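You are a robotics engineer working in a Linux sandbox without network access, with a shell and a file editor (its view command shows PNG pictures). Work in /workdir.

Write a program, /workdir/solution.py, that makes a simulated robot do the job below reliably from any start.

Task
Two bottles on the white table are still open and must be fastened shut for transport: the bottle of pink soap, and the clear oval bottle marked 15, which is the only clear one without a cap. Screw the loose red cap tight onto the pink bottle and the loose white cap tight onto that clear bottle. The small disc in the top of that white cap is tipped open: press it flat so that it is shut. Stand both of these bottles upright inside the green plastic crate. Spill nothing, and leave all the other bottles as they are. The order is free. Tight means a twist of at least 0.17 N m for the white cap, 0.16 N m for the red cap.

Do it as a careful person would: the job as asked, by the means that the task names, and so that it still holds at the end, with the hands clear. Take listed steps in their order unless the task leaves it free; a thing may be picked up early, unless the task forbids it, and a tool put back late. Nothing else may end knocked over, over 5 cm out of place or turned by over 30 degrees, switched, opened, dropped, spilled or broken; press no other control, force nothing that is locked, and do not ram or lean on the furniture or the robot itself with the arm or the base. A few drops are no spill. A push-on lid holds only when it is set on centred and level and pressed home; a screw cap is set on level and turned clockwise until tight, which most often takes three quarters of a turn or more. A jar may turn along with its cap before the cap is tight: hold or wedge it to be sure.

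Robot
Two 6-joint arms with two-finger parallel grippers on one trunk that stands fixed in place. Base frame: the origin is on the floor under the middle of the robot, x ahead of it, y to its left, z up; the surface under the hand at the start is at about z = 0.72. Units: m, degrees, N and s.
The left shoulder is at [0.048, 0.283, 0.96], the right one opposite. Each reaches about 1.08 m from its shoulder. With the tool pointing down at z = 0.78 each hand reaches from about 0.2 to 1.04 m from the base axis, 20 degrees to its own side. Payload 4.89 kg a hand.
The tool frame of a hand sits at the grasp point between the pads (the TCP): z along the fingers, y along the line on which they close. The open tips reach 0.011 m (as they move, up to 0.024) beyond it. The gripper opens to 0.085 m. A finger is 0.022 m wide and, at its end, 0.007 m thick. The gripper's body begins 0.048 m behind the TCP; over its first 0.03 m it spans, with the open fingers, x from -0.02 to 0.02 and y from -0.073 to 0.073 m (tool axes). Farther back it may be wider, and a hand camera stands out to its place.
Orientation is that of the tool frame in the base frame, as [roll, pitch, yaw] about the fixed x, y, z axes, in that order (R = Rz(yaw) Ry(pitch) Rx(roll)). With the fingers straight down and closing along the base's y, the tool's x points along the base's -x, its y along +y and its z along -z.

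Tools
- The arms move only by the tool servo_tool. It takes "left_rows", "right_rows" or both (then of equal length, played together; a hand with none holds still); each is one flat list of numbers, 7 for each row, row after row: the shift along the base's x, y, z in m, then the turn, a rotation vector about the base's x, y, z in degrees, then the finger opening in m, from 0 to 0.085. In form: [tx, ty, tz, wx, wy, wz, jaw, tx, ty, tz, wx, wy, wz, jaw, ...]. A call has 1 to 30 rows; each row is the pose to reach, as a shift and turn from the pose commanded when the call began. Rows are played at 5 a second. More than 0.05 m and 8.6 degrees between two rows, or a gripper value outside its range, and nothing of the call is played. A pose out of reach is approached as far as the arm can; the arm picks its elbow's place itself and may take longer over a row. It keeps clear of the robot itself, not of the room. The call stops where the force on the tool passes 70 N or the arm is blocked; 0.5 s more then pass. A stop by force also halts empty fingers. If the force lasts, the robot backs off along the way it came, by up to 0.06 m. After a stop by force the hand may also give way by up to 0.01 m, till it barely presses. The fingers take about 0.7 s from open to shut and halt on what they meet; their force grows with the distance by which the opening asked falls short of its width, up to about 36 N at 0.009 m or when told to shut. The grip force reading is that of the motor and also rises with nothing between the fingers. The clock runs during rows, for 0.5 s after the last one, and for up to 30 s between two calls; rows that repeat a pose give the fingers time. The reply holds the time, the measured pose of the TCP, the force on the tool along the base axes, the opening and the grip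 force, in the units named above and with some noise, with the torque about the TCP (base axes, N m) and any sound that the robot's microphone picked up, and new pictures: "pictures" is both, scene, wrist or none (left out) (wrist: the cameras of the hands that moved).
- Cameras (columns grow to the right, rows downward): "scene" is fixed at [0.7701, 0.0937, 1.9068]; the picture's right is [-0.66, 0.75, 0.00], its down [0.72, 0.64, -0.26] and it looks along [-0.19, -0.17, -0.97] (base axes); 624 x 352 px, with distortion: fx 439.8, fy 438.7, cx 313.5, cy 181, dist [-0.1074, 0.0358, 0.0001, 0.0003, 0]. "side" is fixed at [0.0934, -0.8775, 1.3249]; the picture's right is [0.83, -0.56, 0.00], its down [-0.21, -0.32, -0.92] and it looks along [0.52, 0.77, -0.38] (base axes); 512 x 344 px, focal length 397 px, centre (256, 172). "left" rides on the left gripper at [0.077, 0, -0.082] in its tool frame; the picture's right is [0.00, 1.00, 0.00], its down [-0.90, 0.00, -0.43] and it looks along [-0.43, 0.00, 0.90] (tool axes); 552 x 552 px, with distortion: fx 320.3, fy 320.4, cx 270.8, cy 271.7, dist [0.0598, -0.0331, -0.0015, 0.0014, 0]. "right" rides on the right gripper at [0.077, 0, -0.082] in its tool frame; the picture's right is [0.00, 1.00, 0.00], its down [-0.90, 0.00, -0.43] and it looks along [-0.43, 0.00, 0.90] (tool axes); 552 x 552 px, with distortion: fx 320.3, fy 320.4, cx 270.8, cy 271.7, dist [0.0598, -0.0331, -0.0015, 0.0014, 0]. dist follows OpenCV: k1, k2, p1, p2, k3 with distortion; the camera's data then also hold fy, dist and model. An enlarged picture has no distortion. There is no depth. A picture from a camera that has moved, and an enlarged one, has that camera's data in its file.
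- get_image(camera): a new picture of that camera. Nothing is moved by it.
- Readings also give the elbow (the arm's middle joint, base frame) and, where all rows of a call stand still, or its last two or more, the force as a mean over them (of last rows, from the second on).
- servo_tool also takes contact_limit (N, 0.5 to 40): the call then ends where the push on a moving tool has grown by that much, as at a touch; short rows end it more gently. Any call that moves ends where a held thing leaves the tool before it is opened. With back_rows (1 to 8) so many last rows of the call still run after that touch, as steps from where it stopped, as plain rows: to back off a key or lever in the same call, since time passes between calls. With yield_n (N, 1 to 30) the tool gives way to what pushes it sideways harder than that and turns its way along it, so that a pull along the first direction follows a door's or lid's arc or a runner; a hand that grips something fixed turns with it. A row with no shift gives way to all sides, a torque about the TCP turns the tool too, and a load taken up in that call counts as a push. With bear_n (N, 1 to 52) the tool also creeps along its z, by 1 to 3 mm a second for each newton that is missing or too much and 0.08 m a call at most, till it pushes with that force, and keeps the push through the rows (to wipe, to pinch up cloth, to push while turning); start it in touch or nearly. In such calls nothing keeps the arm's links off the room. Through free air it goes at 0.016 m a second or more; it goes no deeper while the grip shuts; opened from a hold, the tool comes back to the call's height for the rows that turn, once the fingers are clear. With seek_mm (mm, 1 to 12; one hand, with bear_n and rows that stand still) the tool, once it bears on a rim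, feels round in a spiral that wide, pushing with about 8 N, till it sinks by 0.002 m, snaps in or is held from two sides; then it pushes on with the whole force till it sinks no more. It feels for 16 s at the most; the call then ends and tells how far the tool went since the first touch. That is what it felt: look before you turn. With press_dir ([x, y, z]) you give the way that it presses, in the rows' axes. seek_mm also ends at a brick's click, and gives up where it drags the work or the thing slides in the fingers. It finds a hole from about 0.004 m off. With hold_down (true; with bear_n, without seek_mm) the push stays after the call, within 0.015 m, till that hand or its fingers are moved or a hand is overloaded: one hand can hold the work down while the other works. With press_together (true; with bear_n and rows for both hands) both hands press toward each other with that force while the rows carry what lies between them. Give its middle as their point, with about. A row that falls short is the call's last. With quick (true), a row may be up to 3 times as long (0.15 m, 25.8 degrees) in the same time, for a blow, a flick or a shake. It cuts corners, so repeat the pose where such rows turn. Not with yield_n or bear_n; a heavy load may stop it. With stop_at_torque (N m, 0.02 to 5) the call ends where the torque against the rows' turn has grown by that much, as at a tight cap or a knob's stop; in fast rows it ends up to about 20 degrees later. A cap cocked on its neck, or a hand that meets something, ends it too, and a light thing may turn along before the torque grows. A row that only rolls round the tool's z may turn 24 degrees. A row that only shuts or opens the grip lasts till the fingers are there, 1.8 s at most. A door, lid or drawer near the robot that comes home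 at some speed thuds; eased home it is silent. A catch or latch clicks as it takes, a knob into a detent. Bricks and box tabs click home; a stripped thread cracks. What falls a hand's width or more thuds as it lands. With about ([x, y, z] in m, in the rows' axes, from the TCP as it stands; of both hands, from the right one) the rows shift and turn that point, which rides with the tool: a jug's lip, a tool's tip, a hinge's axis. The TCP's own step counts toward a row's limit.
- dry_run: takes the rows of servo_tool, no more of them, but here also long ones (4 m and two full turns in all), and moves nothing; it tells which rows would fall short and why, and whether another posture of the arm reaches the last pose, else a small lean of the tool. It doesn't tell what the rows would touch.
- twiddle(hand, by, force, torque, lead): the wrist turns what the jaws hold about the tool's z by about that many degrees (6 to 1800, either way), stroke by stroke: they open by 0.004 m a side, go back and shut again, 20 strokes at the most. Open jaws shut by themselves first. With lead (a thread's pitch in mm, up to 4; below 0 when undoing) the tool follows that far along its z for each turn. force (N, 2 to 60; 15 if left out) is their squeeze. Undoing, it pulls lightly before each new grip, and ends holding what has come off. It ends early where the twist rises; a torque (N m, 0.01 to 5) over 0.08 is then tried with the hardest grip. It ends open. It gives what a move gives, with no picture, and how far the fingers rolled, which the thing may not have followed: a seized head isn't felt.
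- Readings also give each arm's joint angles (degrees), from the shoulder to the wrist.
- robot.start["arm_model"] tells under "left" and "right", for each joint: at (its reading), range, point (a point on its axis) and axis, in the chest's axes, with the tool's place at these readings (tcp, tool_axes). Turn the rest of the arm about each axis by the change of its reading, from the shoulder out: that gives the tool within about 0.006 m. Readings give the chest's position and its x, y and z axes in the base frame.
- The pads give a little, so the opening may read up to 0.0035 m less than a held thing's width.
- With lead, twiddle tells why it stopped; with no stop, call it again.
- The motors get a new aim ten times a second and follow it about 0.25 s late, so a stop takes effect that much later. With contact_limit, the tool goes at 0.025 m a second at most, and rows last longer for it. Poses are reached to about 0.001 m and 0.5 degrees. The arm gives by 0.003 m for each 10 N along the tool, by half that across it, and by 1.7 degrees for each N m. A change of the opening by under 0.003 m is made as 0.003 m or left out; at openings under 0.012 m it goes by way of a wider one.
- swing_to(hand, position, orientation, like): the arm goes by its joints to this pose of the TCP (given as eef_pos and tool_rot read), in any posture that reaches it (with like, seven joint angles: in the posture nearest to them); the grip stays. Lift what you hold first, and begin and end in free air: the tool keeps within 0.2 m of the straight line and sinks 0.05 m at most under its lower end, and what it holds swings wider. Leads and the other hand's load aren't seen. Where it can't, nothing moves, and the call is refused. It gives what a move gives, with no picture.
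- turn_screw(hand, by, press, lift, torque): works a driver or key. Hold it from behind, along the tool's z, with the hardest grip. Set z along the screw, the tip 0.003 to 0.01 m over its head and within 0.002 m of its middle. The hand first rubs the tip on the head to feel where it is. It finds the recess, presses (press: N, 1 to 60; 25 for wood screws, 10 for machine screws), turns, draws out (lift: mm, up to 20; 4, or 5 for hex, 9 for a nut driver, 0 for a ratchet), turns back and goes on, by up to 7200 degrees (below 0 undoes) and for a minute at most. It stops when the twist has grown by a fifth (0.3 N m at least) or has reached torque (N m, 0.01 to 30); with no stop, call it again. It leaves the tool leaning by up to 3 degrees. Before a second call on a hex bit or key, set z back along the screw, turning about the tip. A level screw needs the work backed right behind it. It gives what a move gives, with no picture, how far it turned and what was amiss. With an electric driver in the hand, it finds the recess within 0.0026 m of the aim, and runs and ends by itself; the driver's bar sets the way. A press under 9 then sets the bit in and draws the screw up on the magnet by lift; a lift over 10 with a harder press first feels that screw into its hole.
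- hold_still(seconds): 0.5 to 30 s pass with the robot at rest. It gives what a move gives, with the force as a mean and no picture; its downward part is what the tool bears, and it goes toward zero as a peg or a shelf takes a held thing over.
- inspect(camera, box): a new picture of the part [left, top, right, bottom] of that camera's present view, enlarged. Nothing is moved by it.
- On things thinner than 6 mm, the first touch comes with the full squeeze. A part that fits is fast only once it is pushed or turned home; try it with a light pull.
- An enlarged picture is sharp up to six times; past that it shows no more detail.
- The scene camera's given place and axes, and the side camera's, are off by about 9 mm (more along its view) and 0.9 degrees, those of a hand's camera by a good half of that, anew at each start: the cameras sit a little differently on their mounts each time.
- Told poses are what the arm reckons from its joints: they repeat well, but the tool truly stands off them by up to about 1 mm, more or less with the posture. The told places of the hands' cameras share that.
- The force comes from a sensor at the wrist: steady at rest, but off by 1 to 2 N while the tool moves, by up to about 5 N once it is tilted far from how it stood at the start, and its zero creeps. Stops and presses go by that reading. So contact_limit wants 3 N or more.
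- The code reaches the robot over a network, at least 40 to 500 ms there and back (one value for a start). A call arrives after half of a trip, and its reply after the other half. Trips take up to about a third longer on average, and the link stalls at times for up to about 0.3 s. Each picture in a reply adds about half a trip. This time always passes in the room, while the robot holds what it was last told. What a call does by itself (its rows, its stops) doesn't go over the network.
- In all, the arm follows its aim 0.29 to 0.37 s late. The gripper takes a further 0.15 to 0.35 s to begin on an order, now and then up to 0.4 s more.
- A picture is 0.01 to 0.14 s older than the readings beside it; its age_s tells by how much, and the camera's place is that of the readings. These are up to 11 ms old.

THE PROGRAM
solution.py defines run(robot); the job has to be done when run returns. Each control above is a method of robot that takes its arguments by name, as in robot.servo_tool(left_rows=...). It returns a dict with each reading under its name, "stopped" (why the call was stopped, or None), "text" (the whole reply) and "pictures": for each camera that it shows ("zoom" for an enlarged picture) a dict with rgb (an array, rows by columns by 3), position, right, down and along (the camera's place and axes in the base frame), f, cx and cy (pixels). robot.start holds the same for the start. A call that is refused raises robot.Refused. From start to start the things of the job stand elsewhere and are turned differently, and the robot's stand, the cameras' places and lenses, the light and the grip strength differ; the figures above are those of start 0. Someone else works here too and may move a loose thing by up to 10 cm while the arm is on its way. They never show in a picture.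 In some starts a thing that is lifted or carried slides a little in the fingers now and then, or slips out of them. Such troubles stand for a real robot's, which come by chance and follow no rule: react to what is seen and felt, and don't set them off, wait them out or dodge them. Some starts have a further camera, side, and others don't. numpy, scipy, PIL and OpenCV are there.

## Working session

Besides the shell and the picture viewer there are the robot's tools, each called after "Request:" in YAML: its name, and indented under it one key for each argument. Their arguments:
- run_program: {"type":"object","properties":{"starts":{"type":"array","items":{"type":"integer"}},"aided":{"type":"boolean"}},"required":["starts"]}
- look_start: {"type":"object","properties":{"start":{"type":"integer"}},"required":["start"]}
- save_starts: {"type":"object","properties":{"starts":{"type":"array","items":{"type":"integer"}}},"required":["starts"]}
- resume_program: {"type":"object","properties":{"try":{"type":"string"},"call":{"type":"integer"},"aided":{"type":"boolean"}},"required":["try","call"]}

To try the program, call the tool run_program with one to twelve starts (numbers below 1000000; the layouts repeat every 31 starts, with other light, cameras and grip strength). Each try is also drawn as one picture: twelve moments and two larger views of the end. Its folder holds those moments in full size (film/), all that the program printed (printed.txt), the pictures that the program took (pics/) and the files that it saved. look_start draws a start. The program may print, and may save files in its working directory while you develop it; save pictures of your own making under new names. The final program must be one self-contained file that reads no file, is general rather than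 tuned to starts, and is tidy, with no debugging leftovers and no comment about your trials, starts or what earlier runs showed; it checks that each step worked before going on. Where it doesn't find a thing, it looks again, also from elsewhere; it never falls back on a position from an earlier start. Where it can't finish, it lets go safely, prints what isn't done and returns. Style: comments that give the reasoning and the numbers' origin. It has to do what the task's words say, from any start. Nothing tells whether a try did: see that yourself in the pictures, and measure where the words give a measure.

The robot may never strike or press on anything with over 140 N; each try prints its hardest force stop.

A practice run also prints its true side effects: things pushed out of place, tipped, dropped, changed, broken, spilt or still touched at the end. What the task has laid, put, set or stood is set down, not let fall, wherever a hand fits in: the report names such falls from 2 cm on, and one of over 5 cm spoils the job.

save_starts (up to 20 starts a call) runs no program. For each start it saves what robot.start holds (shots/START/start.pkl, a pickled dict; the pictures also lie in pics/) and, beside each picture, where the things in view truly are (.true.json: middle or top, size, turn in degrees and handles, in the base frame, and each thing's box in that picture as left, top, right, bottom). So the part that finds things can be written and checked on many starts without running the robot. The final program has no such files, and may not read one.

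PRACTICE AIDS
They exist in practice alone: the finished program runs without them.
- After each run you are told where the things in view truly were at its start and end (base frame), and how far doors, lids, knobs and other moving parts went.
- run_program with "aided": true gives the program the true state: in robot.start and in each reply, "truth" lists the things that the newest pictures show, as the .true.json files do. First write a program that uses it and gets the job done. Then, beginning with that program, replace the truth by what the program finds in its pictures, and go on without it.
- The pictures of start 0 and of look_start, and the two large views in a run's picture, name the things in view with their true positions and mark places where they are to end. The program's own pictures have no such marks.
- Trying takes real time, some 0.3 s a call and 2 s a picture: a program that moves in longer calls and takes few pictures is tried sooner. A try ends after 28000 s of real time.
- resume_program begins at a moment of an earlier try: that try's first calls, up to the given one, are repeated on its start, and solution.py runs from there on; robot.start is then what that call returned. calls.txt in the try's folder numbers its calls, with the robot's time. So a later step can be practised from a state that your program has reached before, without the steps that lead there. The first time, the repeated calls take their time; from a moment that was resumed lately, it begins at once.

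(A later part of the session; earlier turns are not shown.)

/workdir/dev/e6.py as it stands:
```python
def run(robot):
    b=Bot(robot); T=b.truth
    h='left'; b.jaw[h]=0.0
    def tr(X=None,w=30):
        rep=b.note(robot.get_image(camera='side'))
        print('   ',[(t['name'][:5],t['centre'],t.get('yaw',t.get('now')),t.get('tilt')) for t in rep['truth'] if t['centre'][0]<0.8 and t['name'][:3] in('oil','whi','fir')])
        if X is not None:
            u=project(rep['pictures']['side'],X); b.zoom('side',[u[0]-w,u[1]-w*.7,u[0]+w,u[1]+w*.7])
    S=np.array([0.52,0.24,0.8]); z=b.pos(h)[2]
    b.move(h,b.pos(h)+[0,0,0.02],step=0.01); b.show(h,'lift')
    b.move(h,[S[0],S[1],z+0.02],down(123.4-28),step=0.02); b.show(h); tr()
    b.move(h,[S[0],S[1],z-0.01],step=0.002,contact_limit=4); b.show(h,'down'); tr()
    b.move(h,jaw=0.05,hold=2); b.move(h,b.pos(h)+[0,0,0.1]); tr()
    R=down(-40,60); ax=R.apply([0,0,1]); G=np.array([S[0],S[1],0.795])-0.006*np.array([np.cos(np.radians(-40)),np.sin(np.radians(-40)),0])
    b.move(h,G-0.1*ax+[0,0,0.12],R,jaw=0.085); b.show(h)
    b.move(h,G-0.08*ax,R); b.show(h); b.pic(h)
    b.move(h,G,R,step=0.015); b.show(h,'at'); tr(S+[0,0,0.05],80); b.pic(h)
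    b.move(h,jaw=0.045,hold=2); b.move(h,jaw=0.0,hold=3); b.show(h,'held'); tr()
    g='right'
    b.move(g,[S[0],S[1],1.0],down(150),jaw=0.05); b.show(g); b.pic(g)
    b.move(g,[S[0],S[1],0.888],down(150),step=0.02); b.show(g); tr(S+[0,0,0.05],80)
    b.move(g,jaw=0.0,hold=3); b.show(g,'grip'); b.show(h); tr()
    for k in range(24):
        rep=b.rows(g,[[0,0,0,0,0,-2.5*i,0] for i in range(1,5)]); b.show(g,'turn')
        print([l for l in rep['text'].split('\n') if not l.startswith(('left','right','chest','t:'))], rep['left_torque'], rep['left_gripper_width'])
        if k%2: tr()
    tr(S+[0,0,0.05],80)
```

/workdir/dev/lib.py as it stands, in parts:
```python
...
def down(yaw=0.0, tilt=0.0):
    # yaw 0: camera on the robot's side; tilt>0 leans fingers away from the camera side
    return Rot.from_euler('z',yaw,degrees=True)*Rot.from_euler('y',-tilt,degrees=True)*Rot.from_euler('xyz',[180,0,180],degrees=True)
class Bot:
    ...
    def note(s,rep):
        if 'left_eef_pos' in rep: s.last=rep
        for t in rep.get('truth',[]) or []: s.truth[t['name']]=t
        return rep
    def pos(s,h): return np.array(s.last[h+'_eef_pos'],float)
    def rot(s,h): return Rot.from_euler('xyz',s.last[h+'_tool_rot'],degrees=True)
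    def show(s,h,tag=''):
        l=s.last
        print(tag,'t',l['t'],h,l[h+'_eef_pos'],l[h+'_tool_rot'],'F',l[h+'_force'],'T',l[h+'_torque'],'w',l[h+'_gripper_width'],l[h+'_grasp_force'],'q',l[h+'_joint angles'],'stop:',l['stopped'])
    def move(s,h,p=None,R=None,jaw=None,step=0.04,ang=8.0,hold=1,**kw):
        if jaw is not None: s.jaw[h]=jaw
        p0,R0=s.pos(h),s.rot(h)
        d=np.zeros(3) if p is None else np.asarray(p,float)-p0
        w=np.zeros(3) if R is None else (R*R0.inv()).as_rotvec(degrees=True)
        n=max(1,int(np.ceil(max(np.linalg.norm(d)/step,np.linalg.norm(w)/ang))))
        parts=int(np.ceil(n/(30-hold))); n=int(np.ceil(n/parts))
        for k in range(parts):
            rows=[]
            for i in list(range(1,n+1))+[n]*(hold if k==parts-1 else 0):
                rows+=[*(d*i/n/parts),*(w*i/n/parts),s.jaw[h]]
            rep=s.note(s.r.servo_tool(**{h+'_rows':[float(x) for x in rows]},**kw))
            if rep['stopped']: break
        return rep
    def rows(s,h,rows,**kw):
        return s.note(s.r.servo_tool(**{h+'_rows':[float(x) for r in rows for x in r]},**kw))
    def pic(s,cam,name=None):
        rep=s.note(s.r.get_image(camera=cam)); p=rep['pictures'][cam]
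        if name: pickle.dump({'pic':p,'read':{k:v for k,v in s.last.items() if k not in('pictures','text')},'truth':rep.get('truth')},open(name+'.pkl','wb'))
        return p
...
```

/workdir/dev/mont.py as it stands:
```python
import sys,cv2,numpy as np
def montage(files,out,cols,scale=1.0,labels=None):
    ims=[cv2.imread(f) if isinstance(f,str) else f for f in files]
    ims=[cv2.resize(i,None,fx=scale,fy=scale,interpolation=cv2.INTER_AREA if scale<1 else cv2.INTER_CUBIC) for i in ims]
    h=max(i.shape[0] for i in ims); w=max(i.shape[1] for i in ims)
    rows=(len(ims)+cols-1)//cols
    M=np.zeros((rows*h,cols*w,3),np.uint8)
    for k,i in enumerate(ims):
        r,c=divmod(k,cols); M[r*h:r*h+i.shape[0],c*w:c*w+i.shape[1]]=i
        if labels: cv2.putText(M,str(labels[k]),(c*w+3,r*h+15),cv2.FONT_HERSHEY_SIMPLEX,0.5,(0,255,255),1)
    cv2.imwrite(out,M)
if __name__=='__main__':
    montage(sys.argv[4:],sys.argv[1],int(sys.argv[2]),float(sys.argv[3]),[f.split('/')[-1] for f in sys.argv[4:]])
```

```bash
cd /workdir; python3 - <<'E'
s=open('dev/lib.py').read()
s=s.replace("            if rep['stopped']: break\n        return rep","""            if rep['stopped']: break
        if not rep['stopped'] and p is not None and 'bear_n' not in kw and np.linalg.norm(s.pos(h)-p)>0.006:
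            print(rep['text']); raise RuntimeError('fell short')
        return rep""")
open('dev/lib.py','w').write(s)
s=open('dev/e6.py').read()
s=s.replace("down(123.4-28)","down(123.4-78)").replace("down(-40,60)","down(-90,60)").replace("np.radians(-40)","np.radians(-90)")
s=s.replace("    b.move(h,G-0.1*ax+[0,0,0.12],R,jaw=0.085); b.show(h)\n","    b.move(h,G-0.1*ax+[0,0,0.17],down(-90),jaw=0.085); b.show(h)\n    b.move(h,G-0.1*ax+[0,0,0.1],R); b.show(h)\n")
s=s.replace("range(24)","range(14)").replace("        if k%2: tr()","        tr()\n        if rep['stopped'] or np.linalg.norm(rep['right_force'])>25: break")
open('dev/e6.py','w').write(s)
E
cat dev/lib.py dev/e6.py > solution.py
```

```text
(no output)
```

Request:
resume_program:
  try: "runs/008_start1"
  call: 68
  aided: true

```text
start 1: the program ran to its end; ended at 153 s after 56 calls; force stops 0; side effects: oil is still touched; oil/cap is still touched; picture: runs/010_start1/film.png
truly, at the start (base frame, m): pink soap bottle middle [0.676, 0.071, 0.792], turned 64.0 degrees; oil bottle middle [0.654, 0.41, 0.797], turned -9.0 degrees; first oil bottle press disc middle [0.5, 0.22, 0.745], turned to 22.0 degrees (shut 0.0, open 22.0); plastic crate middle [0.601, -0.344, 0.805], turned 177.0 degrees; white cap middle [0.5, 0.22, 0.731], turned -90.0 degrees; red cap middle [0.51, 0.08, 0.73], turned -90.0 degrees
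truly, at the end (base frame, m): pink soap bottle middle [0.676, 0.071, 0.792], turned 64.0 degrees; oil bottle middle [0.52, 0.238, 0.798], turned 83.0 degrees; first oil bottle press disc middle [0.519, 0.239, 0.882], turned to 0.0 degrees (shut 0.0, open 22.0); plastic crate middle [0.601, -0.344, 0.805], turned 177.0 degrees; white cap middle [0.519, 0.239, 0.868], turned -89.0 degrees; red cap middle [0.51, 0.08, 0.73], turned -90.0 degrees; maroon rag middle [0.867, 0.23, 0.731], its own corners [[0.827, 0.368, 0.721], [0.751, 0.143, 0.727], [0.926, 0.132, 0.724], [0.961, 0.28, 0.725]], 63% lying open; blue marker cap middle [0.92, 0.41, 0.731], turned -109.0 degrees
truly, parts that move: first oil bottle press disc turns from 0 (shut) to 22 (open) degrees: 22 at the start, 0 to 22 on the way, 0 at the end; near sanitiser bottle press disc turns from 0 (shut) to 22 (open) degrees: 14 at the start, 14 to 14 on the way, 14 at the end
8883] [-179.8, 0.2, -109.1] F [3.0, 0.7, 0.6] T [-0.03, -0.07, 0.4] w 0.0257 37.1 q [45.5, 48.3, 0.0, 58.4, 107.0, 90.1, -25.4] stop: None
[] [0.19, -0.19, -0.55] 0.032
    [('oil b', [0.52, 0.237, 0.797], 84.0, 0), ('first', [0.519, 0.237, 0.882], 0.0, None), ('white', [0.519, 0.237, 0.868], -88.0, 0)]
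turn t 143.5 right [0.5215, 0.2402, 0.8884] [-179.8, 0.1, -118.8] F [2.3, 0.2, 0.3] T [-0.1, -0.13, 0.68] w 0.0251 36.7 q [45.5, 48.4, 0.0, 58.2, 106.7, 90.2, -15.7] stop: None
[] [0.16, -0.11, -0.8] 0.032
    [('oil b', [0.519, 0.237, 0.797], 83.0, 0), ('first', [0.519, 0.237, 0.882], 0.0, None), ('white', [0.519, 0.237, 0.868], -89.0, 0)]
turn t 145.3 right [0.5212, 0.2394, 0.8883] [-179.6, 0.2, -129.0] F [2.7, -0.4, 0.7] T [-0.06, -0.09, 0.53] w 0.0257 36.7 q [45.5, 48.3, 0.0, 58.4, 106.9, 90.3, -5.4] stop: None
[] [0.18, -0.16, -0.59] 0.032
    [('oil b', [0.52, 0.237, 0.797], 84.0, 1), ('first', [0.519, 0.238, 0.882], 0.0, None), ('white', [0.519, 0.238, 0.868], -89.0, 1)]
turn t 147.1 right [0.5215, 0.2396, 0.8884] [-179.7, 0.1, -139.2] F [3.4, -1.3, 0.4] T [-0.12, -0.19, 0.53] w 0.0251 36.4 q [45.5, 48.4, 0.0, 58.1, 106.6, 90.3, 4.8] stop: None
[] [0.13, -0.13, -0.62] 0.032
    [('oil b', [0.52, 0.237, 0.797], 84.0, 1), ('first', [0.519, 0.238, 0.882], 0.0, None), ('white', [0.519, 0.238, 0.868], -89.0, 1)]
turn t 148.9 right [0.5213, 0.2395, 0.8884] [-179.6, 0.0, -148.9] F [2.0, -2.9, 0.6] T [-0.11, -0.16, 0.58] w 0.0257 37.0 q [45.5, 48.5, 0.0, 58.0, 106.4, 90.3, 14.4] stop: None
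[] [0.09, -0.09, -0.56] 0.032
    [('oil b', [0.52, 0.238, 0.798], 83.0, 1), ('first', [0.519, 0.239, 0.882], 0.0, None), ('white', [0.519, 0.239, 0.868], -89.0, 1)]
turn t 150.7 right [0.5208, 0.2392, 0.8884] [-179.6, -0.2, -159.3] F [1.5, -3.1, 0.8] T [-0.14, -0.13, 0.48] w 0.0257 36.6 q [45.5, 48.5, 0.0, 57.8, 106.0, 90.3, 24.8] stop: None
[] [0.06, -0.03, -0.48] 0.032
    [('oil b', [0.52, 0.238, 0.798], 84.0, 1), ('first', [0.52, 0.239, 0.882], 0.0, None), ('white', [0.52, 0.239, 0.868], -89.0, 1)]
turn t 152.5 right [0.5214, 0.2391, 0.8884] [-179.5, 0.3, -169.0] F [1.8, -2.4, 1.1] T [-0.2, -0.19, 0.63] w 0.0251 36.6 q [45.6, 48.4, 0.0, 58.1, 106.5, 90.5, 34.6] stop: None
[] [0.11, -0.1, -0.65] 0.032
    [('oil b', [0.52, 0.238, 0.798], 83.0, 1), ('first', [0.519, 0.239, 0.882], 0.0, None), ('white', [0.519, 0.239, 0.868], -89.0, 1)]
    [('oil b', [0.52, 0.238, 0.798], 83.0, 1), ('first', [0.519, 0.239, 0.882], 0.0, None), ('white', [0.519, 0.239, 0.868], -89.0, 1)]
```

```bash
cd /workdir; d=$(ls -d runs/* | tail -1); echo $d; sed 's/ q \[.*\] stop/ stop/' $d/printed.txt | cut -c1-200;  python3 dev/mont.py dev/m1.png 3 0.9 $(ls $d/pics/*.png | grep -v "000_\|side" | tail -6)
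```

```text
runs/010_start1
lift t 90.7 left [0.6548, 0.409, 0.9056] [179.8, 0.0, -56.1] F [0.0, 0.3, -2.2] T [-0.04, 0.02, -0.02] w 0.0251 36.7 stop: None
 t 93.8 left [0.5204, 0.2404, 0.9062] [-179.8, -0.1, -134.6] F [0.3, 0.7, -1.6] T [-0.1, 0.06, -0.02] w 0.0251 37.3 stop: None
    [('oil b', [0.52, 0.238, 0.817], 90.0, 1), ('first', [0.519, 0.239, 0.902], 0.0, None), ('white', [0.52, 0.239, 0.888], -59.0, 1)]
down t 97.4 left [0.5201, 0.2398, 0.8865] [-179.8, -0.1, -134.6] F [0.0, -0.3, -1.1] T [0.05, 0.0, 0.0] w 0.0251 37.4 stop: stopped in row 13 (left hand): the force on the tool changed by as much as w
    [('oil b', [0.52, 0.238, 0.798], 90.0, 1), ('first', [0.519, 0.239, 0.883], 0.0, None), ('white', [0.519, 0.238, 0.868], -59.0, 1)]
    [('oil b', [0.52, 0.237, 0.797], 90.0, 0), ('first', [0.52, 0.237, 0.882], 0.0, None), ('white', [0.52, 0.237, 0.868], -59.0, 0)]
 t 105.8 left [0.52, 0.3325, 1.0152] [179.7, 0.3, 90.2] F [-0.1, -0.2, 0.4] T [0.03, -0.01, -0.02] w 0.0851 0.1 stop: None
 t 108.3 left [0.5207, 0.3325, 0.9454] [-179.6, 59.7, 90.1] F [0.2, 0.0, 1.2] T [0.24, -0.03, -0.07] w 0.0851 0.0 stop: None
 t 109.9 left [0.5196, 0.3153, 0.8345] [179.7, 59.9, 89.8] F [-0.9, 0.3, 0.7] T [0.16, -0.1, 0.06] w 0.0851 0.1 stop: None
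at t 112.3 left [0.5199, 0.2457, 0.7955] [-179.9, 60.4, 90.1] F [-0.2, 0.0, 0.3] T [0.14, -0.04, -0.02] w 0.0851 0.1 stop: None
    [('oil b', [0.52, 0.237, 0.797], 90.0, 0), ('first', [0.52, 0.237, 0.882], 0.0, None), ('white', [0.52, 0.237, 0.868], -59.0, 0)]
held t 117.0 left [0.52, 0.246, 0.7957] [-179.9, 60.4, 90.1] F [-0.1, 0.3, 1.1] T [0.1, -0.05, -0.03] w 0.032 36.8 stop: None
    [('oil b', [0.52, 0.237, 0.797], 90.0, 0), ('first', [0.52, 0.237, 0.882], 0.0, None), ('white', [0.52, 0.237, 0.868], -59.0, 0)]
 t 122.0 right [0.5193, 0.2399, 0.9998] [-180.0, 0.0, -30.0] F [0.0, -0.1, 0.4] T [0.02, -0.01, 0.01] w 0.0505 0.0 stop: None
 t 124.4 right [0.5206, 0.2401, 0.8883] [-180.0, 0.0, -30.0] F [-0.1, -0.1, 0.7] T [0.02, -0.03, 0.0] w 0.0502 0.2 stop: None
    [('oil b', [0.52, 0.237, 0.797], 90.0, 0), ('first', [0.52, 0.237, 0.882], 0.0, None), ('white', [0.52, 0.237, 0.868], -59.0, 0)]
grip t 127.0 right [0.5202, 0.2394, 0.8886] [179.8, 0.0, -30.1] F [-1.3, -2.1, 1.4] T [-0.1, 0.04, -0.01] w 0.0251 37.0 stop: None
 t 127.0 left [0.5205, 0.247, 0.796] [-179.6, 60.5, 90.4] F [1.0, 2.6, 4.2] T [0.14, 0.09, -0.06] w 0.032 37.0 stop: None
    [('oil b', [0.521, 0.238, 0.797], 90.0, 1), ('first', [0.521, 0.239, 0.882], 0.0, None), ('white', [0.521, 0.239, 0.868], -59.0, 1)]
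turn t 129.0 right [0.5203, 0.2398, 0.8885] [179.8, -0.1, -39.5] F [-1.7, -2.8, 1.1] T [-0.1, -0.01, 0.19] w 0.0251 36.5 stop: None
[] [0.05, 0.09, -0.25] 0.032
    [('oil b', [0.521, 0.238, 0.798], 90.0, 1), ('first', [0.521, 0.239, 0.882], 0.0, None), ('white', [0.521, 0.239, 0.868], -69.0, 1)]
turn t 130.8 right [0.5203, 0.2399, 0.8884] [179.8, -0.2, -49.5] F [-1.0, -2.4, 0.3] T [-0.01, -0.03, 0.29] w 0.0251 36.7 stop: None
[] [0.11, 0.07, -0.42] 0.032
    [('oil b', [0.52, 0.238, 0.797], 90.0, 1), ('first', [0.521, 0.239, 0.882], 0.0, None), ('white', [0.521, 0.239, 0.868], -79.0, 1)]
turn t 132.6 right [0.52, 0.2398, 0.8883] [180.0, -0.2, -59.1] F [-0.8, -1.2, 0.4] T [-0.19, 0.06, 0.47] w 0.0251 36.5 stop: None
[] [0.19, 0.0, -0.5] 0.032
    [('oil b', [0.52, 0.238, 0.797], 85.0, 1), ('first', [0.521, 0.238, 0.882], 0.0, None), ('white', [0.52, 0.238, 0.868], -87.0, 1)]
turn t 134.5 right [0.5202, 0.2399, 0.8883] [179.8, 0.0, -68.8] F [-2.4, -1.7, 0.6] T [-0.15, 0.08, 0.65] w 0.0257 37.1 stop: None
[] [0.22, 0.11, -0.73] 0.032
    [('oil b', [0.52, 0.238, 0.797], 84.0, 1), ('first', [0.521, 0.238, 0.882], 0.0, None), ('white', [0.52, 0.238, 0.868], -89.0, 1)]
turn t 136.3 right [0.5205, 0.2405, 0.8883] [179.8, 0.1, -79.1] F [-2.0, 1.4, 0.2] T [0.1, 0.01, 0.44] w 0.0257 36.6 stop: None
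[] [0.3, 0.16, -0.56] 0.032
    [('oil b', [0.52, 0.237, 0.797], 84.0, 1), ('first', [0.521, 0.237, 0.882], 0.0, None), ('white', [0.521, 0.237, 0.868], -88.0, 1)]
turn t 138.1 right [0.5203, 0.2401, 0.8883] [179.8, -0.1, -88.9] F [-0.6, -0.4, 0.5] T [-0.01, -0.01, 0.57] w 0.0251 37.1 stop: None
[] [0.13, -0.03, -0.68] 0.032
    [('oil b', [0.52, 0.237, 0.797], 84.0, 0), ('first', [0.52, 0.237, 0.882], 0.0, None), ('white', [0.52, 0.237, 0.868], -88.0, 0)]
turn t 139.9 right [0.5204, 0.2405, 0.8882] [179.9, 0.0, -99.1] F [1.1, 1.7, 0.4] T [0.05, -0.04, 0.56] w 0.0257 36.7 stop: None
[] [0.27, -0.1, -0.65] 0.032
    [('oil b', [0.519, 0.237, 0.797], 84.0, 0), ('first', [0.519, 0.237, 0.882], 0.0, None), ('white', [0.519, 0.237, 0.868], -89.0, 0)]
turn t 141.7 right [0.521, 0.24, 0.8883] [-179.8, 0.2, -109.1] F [3.0, 0.7, 0.6] T [-0.03, -0.07, 0.4] w 0.0257 37.1 stop: None
[] [0.19, -0.19, -0.55] 0.032
    [('oil b', [0.52, 0.237, 0.797], 84.0, 0), ('first', [0.519, 0.237, 0.882], 0.0, None), ('white', [0.519, 0.237, 0.868], -88.0, 0)]
turn t 143.5 right [0.5215, 0.2402, 0.8884] [-179.8, 0.1, -118.8] F [2.3, 0.2, 0.3] T [-0.1, -0.13, 0.68] w 0.0251 36.7 stop: None
[] [0.16, -0.11, -0.8] 0.032
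    [('oil b', [0.519, 0.237, 0.797], 83.0, 0), ('first', [0.519, 0.237, 0.882], 0.0, None), ('white', [0.519, 0.237, 0.868], -89.0, 0)]
turn t 145.3 right [0.5212, 0.2394, 0.8883] [-179.6, 0.2, -129.0] F [2.7, -0.4, 0.7] T [-0.06, -0.09, 0.53] w 0.0257 36.7 stop: None
[] [0.18, -0.16, -0.59] 0.032
    [('oil b', [0.52, 0.237, 0.797], 84.0, 1), ('first', [0.519, 0.238, 0.882], 0.0, None), ('white', [0.519, 0.238, 0.868], -89.0, 1)]
turn t 147.1 right [0.5215, 0.2396, 0.8884] [-179.7, 0.1, -139.2] F [3.4, -1.3, 0.4] T [-0.12, -0.19, 0.53] w 0.0251 36.4 stop: None
[] [0.13, -0.13, -0.62] 0.032
    [('oil b', [0.52, 0.237, 0.797], 84.0, 1), ('first', [0.519, 0.238, 0.882], 0.0, None), ('white', [0.519, 0.238, 0.868], -89.0, 1)]
turn t 148.9 right [0.5213, 0.2395, 0.8884] [-179.6, 0.0, -148.9] F [2.0, -2.9, 0.6] T [-0.11, -0.16, 0.58] w 0.0257 37.0 stop: None
[] [0.09, -0.09, -0.56] 0.032
    [('oil b', [0.52, 0.238, 0.798], 83.0, 1), ('first', [0.519, 0.239, 0.882], 0.0, None), ('white', [0.519, 0.239, 0.868], -89.0, 1)]
turn t 150.7 right [0.5208, 0.2392, 0.8884] [-179.6, -0.2, -159.3] F [1.5, -3.1, 0.8] T [-0.14, -0.13, 0.48] w 0.0257 36.6 stop: None
[] [0.06, -0.03, -0.48] 0.032
    [('oil b', [0.52, 0.238, 0.798], 84.0, 1), ('first', [0.52, 0.239, 0.882], 0.0, None), ('white', [0.52, 0.239, 0.868], -89.0, 1)]
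turn t 152.5 right [0.5214, 0.2391, 0.8884] [-179.5, 0.3, -169.0] F [1.8, -2.4, 1.1] T [-0.2, -0.19, 0.63] w 0.0251 36.6 stop: None
[] [0.11, -0.1, -0.65] 0.032
    [('oil b', [0.52, 0.238, 0.798], 83.0, 1), ('first', [0.519, 0.239, 0.882], 0.0, None), ('white', [0.519, 0.239, 0.868], -89.0, 1)]
    [('oil b', [0.52, 0.238, 0.798], 83.0, 1), ('first', [0.519, 0.239, 0.882], 0.0, None), ('white', [0.519, 0.239, 0.868], -89.0, 1)]
```

View /workdir/dev/m1.png

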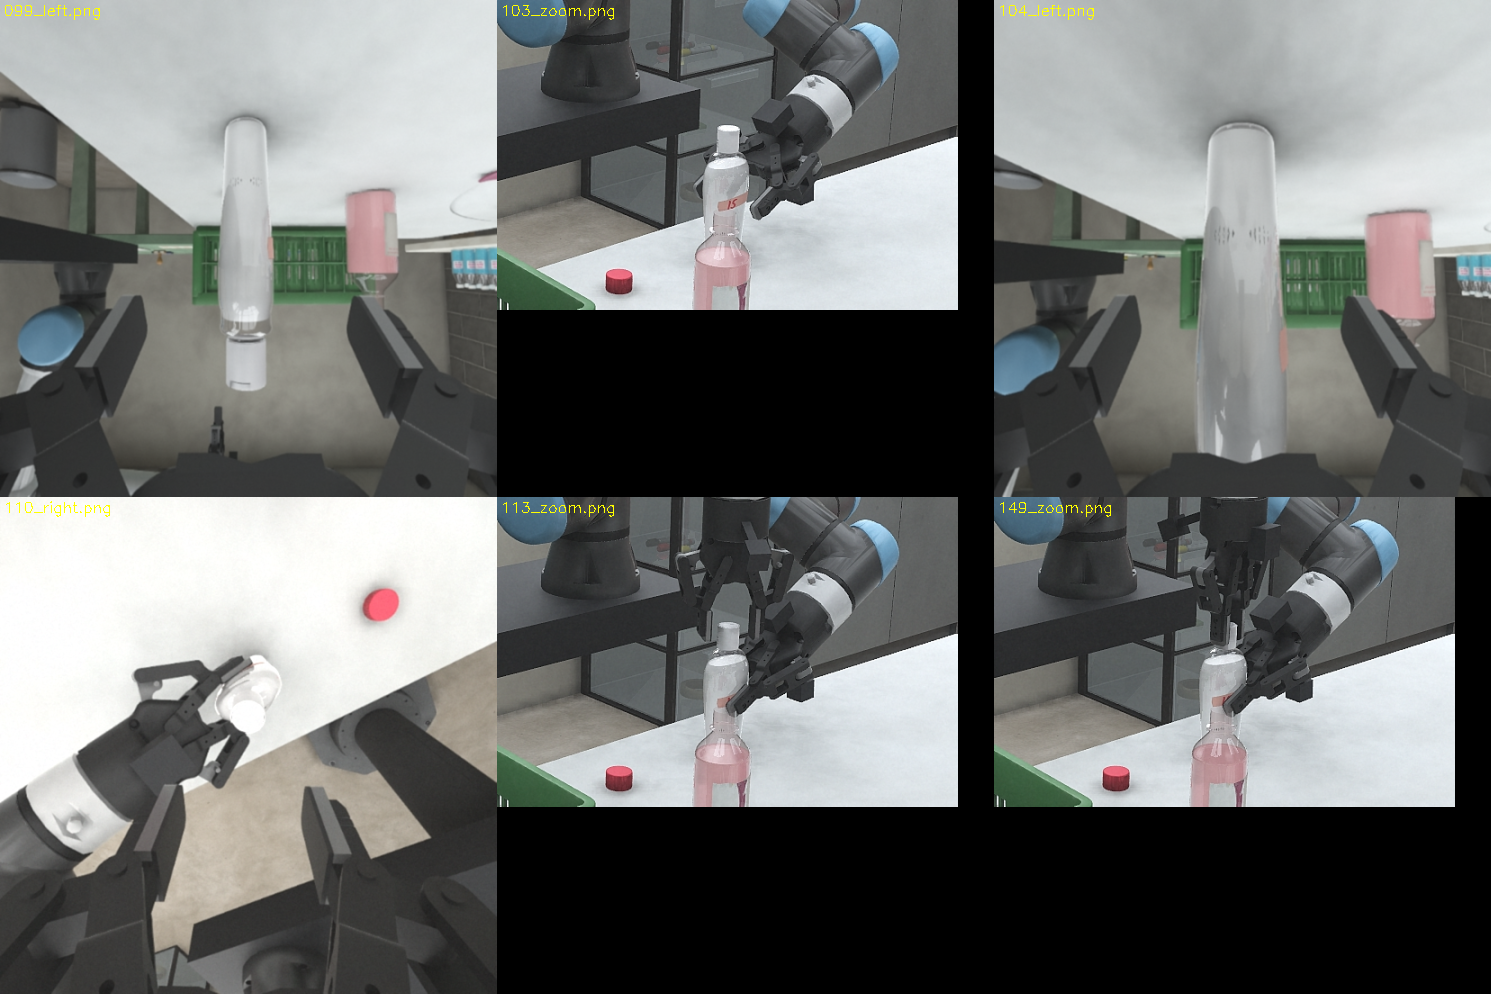

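```bash
cd /workdir; sed -n '84,98p' runs/010_start1/calls.txt; cat > dev/e7.py <<'E'
def run(robot):
    b=Bot(robot); h='left'; g='right'; b.jaw[g]=0.0
    def tr():
        rep=b.note(robot.get_image(camera='scene'))
        print('   ',[(t['name'][:5],t['centre'],t.get('yaw',t.get('now')),t.get('tilt'),t.get('foot_top_z')) for t in rep['truth'] if t['centre'][0]<0.8 and t['name'][:3] in('oil','pla')])
    b.move(h,jaw=0.085,hold=2); b.move(h,b.pos(h)-0.1*b.rot(h).apply([0,0,1])); b.move(h,[0.5,0.45,1.05],down(-90))
    z=b.pos(g)[2]; b.move(g,b.pos(g)+[0,0,0.2]); b.show(g)
    C=np.array([0.601,-0.344,0]); b.move(g,C+[0,0,1.09],down(0)); b.show(g); b.pic(g,'crate')
    for k,(dx,dy,yaw) in enumerate([(0,0,0),(0.0125,0,0),(0.025,0,0),(0.025,0.0125,0),(0.025,0.025,0),(0,0.025,0),(0,0.025,45),(0.025,0.025,45),(0.025,0,45),(0,0,45)]):
        b.move(g,C+[dx,dy,z+0.03],down(yaw))
        b.move(g,C+[dx,dy,z-0.01],step=0.002,contact_limit=4); b.show(g,'down')
        b.move(g,jaw=0.05,hold=3); tr()
        b.move(g,jaw=0.0,hold=3); b.move(g,b.pos(g)+[0,0,0.025])
    b.move(g,C+[0,0,z-0.01],step=0.002,contact_limit=4); b.move(g,jaw=0.085,hold=3); b.move(g,C+[0,0,1.05],down(0,-25)); b.pic(g,'crate2'); tr()
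E
cat dev/lib.py dev/e7.py > solution.py
```

```text
84 112.9 s get_image
85 115.0 s servo_tool
86 117.0 s servo_tool
87 117.1 s get_image
88 122.0 s servo_tool
89 122.1 s get_image
90 124.4 s servo_tool
91 124.5 s get_image
92 124.7 s inspect
93 127.0 s servo_tool
94 127.1 s get_image
95 129.0 s servo_tool
96 129.1 s get_image
97 130.8 s servo_tool
98 130.9 s get_image
```

Request:
resume_program:
  try: "runs/010_start1"
  call: 98
  aided: true

```text
start 1: the program ran to its end; ended at 254 s after 71 calls; force stops 0; side effects: none; picture: runs/011_start1/film.png
truly, at the start (base frame, m): pink soap bottle middle [0.676, 0.071, 0.792], turned 64.0 degrees; oil bottle middle [0.654, 0.41, 0.797], turned -9.0 degrees; first oil bottle press disc middle [0.5, 0.22, 0.745], turned to 22.0 degrees (shut 0.0, open 22.0); plastic crate middle [0.601, -0.344, 0.805], turned 177.0 degrees; white cap middle [0.5, 0.22, 0.731], turned -90.0 degrees; red cap middle [0.51, 0.08, 0.73], turned -90.0 degrees
truly, at the end (base frame, m): pink soap bottle middle [0.676, 0.071, 0.792], turned 64.0 degrees; oil bottle middle [0.599, -0.344, 0.809], turned 4.0 degrees; first oil bottle press disc middle [0.599, -0.344, 0.894], turned to 0.0 degrees (shut 0.0, open 22.0); plastic crate middle [0.601, -0.344, 0.805], turned 177.0 degrees; white cap middle [0.599, -0.344, 0.88], turned -163.0 degrees
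truly, parts that move: first oil bottle press disc turns from 0 (shut) to 22 (open) degrees: 22 at the start, 0 to 22 on the way, 0 at the end; near sanitiser bottle press disc turns from 0 (shut) to 22 (open) degrees: 14 at the start, 14 to 14 on the way, 14 at the end
86]), ('plast', [0.601, -0.344, 0.805], 177.0, 0, [0.72, 0.89])]
down t 199.2 right [0.6012, -0.3184, 0.9013] [-179.9, -0.1, 179.9] F [-0.1, 0.5, -1.0] T [-0.06, -0.01, -0.01] w 0.0251 36.8 q [-3.4, 15.5, 0.0, 109.6, 125.1, 90.1, -3.4] stop: stopped in row 11 (right hand): the force on the tool changed by as much as was asked; the commanded pose now lies on the row's line, as far along as the tool got
    [('oil b', [0.599, -0.317, 0.809], -41.0, 0, [0.732, 0.886]), ('plast', [0.601, -0.344, 0.805], 177.0, 0, [0.72, 0.89])]
down t 210.1 right [0.6013, -0.3193, 0.9019] [180.0, -0.1, -134.9] F [-0.1, 0.4, -0.8] T [-0.04, -0.03, -0.01] w 0.0251 37.0 q [-3.5, 15.5, 0.0, 109.6, 125.0, 90.1, -48.6] stop: stopped in row 11 (right hand): the force on the tool changed by as much as was asked; the commanded pose now lies on the row's line, as far along as the tool got
    [('oil b', [0.599, -0.319, 0.809], 4.0, 0, [0.732, 0.886]), ('plast', [0.601, -0.344, 0.805], 177.0, 0, [0.72, 0.89])]
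down t 219.9 right [0.6257, -0.3189, 0.9018] [-180.0, 0.3, -134.9] F [-0.3, 0.2, -1.1] T [-0.02, -0.05, 0.0] w 0.0251 37.0 q [-3.4, 18.3, 0.0, 105.9, 124.3, 89.8, -48.6] stop: stopped in row 11 (right hand): the force on the tool changed by as much as was asked; the commanded pose now lies on the row's line, as far along as the tool got
    [('oil b', [0.624, -0.318, 0.809], 4.0, 0, [0.732, 0.886]), ('plast', [0.601, -0.344, 0.805], 177.0, 0, [0.72, 0.89])]
down t 229.9 right [0.6261, -0.3441, 0.902] [-179.9, -0.1, -134.9] F [-0.4, 0.2, 1.3] T [-0.03, 0.01, 0.0] w 0.0251 37.0 q [-5.9, 17.9, 0.0, 106.2, 124.2, 90.2, -51.0] stop: stopped in row 11 (right hand): the force on the tool changed by as much as was asked; the commanded pose now lies on the row's line, as far along as the tool got
    [('oil b', [0.624, -0.344, 0.809], 4.0, 0, [0.732, 0.886]), ('plast', [0.601, -0.344, 0.805], 177.0, 0, [0.72, 0.89])]
down t 239.7 right [0.6008, -0.3435, 0.9022] [-179.9, -0.1, -134.9] F [-0.2, -0.1, 1.5] T [0.03, 0.02, 0.0] w 0.0251 36.8 q [-6.1, 14.9, 0.0, 110.4, 125.3, 90.2, -51.2] stop: stopped in row 11 (right hand): the force on the tool changed by as much as was asked; the commanded pose now lies on the row's line, as far along as the tool got
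    [('oil b', [0.599, -0.344, 0.809], 4.0, 0, [0.732, 0.886]), ('plast', [0.601, -0.344, 0.805], 177.0, 0, [0.72, 0.89])]
    [('oil b', [0.599, -0.344, 0.809], 4.0, 0, [0.732, 0.886]), ('plast', [0.601, -0.344, 0.805], 177.0, 0, [0.72, 0.89])]
```

```bash
cd /workdir; d=$(ls -d runs/* | tail -1); echo $d; sed 's/ q \[.*\] stop.*//' $d/printed.txt | cut -c1-200;  python3 dev/mont.py dev/m1.png 2 1.5 $(ls $d/pics/*right.png | tail -2)
```

```text
runs/011_start1
 t 140.4 right [0.5206, 0.2403, 1.0884] [179.8, -0.2, -50.0] F [-0.2, 0.0, -1.7] T [0.01, -0.04, -0.02] w 0.0251 37.4
 t 144.8 right [0.6013, -0.3447, 1.09] [-179.9, 0.2, -180.0] F [-0.1, 0.5, -1.4] T [-0.08, -0.02, 0.0] w 0.0251 37.2
down t 149.9 right [0.601, -0.3439, 0.9002] [-179.9, 0.0, -179.9] F [-0.6, 0.3, 1.1] T [-0.02, -0.09, -0.02] w 0.0251 36.8
    [('oil b', [0.599, -0.342, 0.809], -41.0, 0, [0.732, 0.886]), ('plast', [0.601, -0.344, 0.805], 177.0, 0, [0.72, 0.89])]
down t 159.8 right [0.6145, -0.3439, 0.9005] [-179.9, 0.0, -179.9] F [0.1, 0.2, -1.2] T [-0.04, 0.0, -0.01] w 0.0251 36.8
    [('oil b', [0.612, -0.343, 0.809], -41.0, 0, [0.732, 0.886]), ('plast', [0.601, -0.344, 0.805], 177.0, 0, [0.72, 0.89])]
down t 169.5 right [0.6262, -0.3442, 0.9003] [-179.9, 0.0, -179.9] F [-0.1, 0.1, -1.2] T [-0.02, -0.02, 0.02] w 0.0251 36.8
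    [('oil b', [0.624, -0.343, 0.809], -41.0, 0, [0.732, 0.886]), ('plast', [0.601, -0.344, 0.805], 177.0, 0, [0.72, 0.89])]
down t 179.5 right [0.626, -0.3311, 0.9006] [-179.9, 0.0, -180.0] F [-0.2, 0.1, -1.1] T [0.0, -0.03, 0.01] w 0.0251 37.0
    [('oil b', [0.624, -0.33, 0.809], -41.0, 0, [0.732, 0.886]), ('plast', [0.601, -0.344, 0.805], 177.0, 0, [0.72, 0.89])]
down t 189.3 right [0.6259, -0.3193, 0.9013] [179.6, 0.1, 179.9] F [-0.2, 0.7, -1.3] T [-0.1, -0.02, 0.0] w 0.0251 36.7
    [('oil b', [0.625, -0.316, 0.809], -41.0, 0, [0.732, 0.886]), ('plast', [0.601, -0.344, 0.805], 177.0, 0, [0.72, 0.89])]
down t 199.2 right [0.6012, -0.3184, 0.9013] [-179.9, -0.1, 179.9] F [-0.1, 0.5, -1.0] T [-0.06, -0.01, -0.01] w 0.0251 36.8
    [('oil b', [0.599, -0.317, 0.809], -41.0, 0, [0.732, 0.886]), ('plast', [0.601, -0.344, 0.805], 177.0, 0, [0.72, 0.89])]
down t 210.1 right [0.6013, -0.3193, 0.9019] [180.0, -0.1, -134.9] F [-0.1, 0.4, -0.8] T [-0.04, -0.03, -0.01] w 0.0251 37.0
    [('oil b', [0.599, -0.319, 0.809], 4.0, 0, [0.732, 0.886]), ('plast', [0.601, -0.344, 0.805], 177.0, 0, [0.72, 0.89])]
down t 219.9 right [0.6257, -0.3189, 0.9018] [-180.0, 0.3, -134.9] F [-0.3, 0.2, -1.1] T [-0.02, -0.05, 0.0] w 0.0251 37.0
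    [('oil b', [0.624, -0.318, 0.809], 4.0, 0, [0.732, 0.886]), ('plast', [0.601, -0.344, 0.805], 177.0, 0, [0.72, 0.89])]
down t 229.9 right [0.6261, -0.3441, 0.902] [-179.9, -0.1, -134.9] F [-0.4, 0.2, 1.3] T [-0.03, 0.01, 0.0] w 0.0251 37.0
    [('oil b', [0.624, -0.344, 0.809], 4.0, 0, [0.732, 0.886]), ('plast', [0.601, -0.344, 0.805], 177.0, 0, [0.72, 0.89])]
down t 239.7 right [0.6008, -0.3435, 0.9022] [-179.9, -0.1, -134.9] F [-0.2, -0.1, 1.5] T [0.03, 0.02, 0.0] w 0.0251 36.8
    [('oil b', [0.599, -0.344, 0.809], 4.0, 0, [0.732, 0.886]), ('plast', [0.601, -0.344, 0.805], 177.0, 0, [0.72, 0.89])]
    [('oil b', [0.599, -0.344, 0.809], 4.0, 0, [0.732, 0.886]), ('plast', [0.601, -0.344, 0.805], 177.0, 0, [0.72, 0.89])]
```

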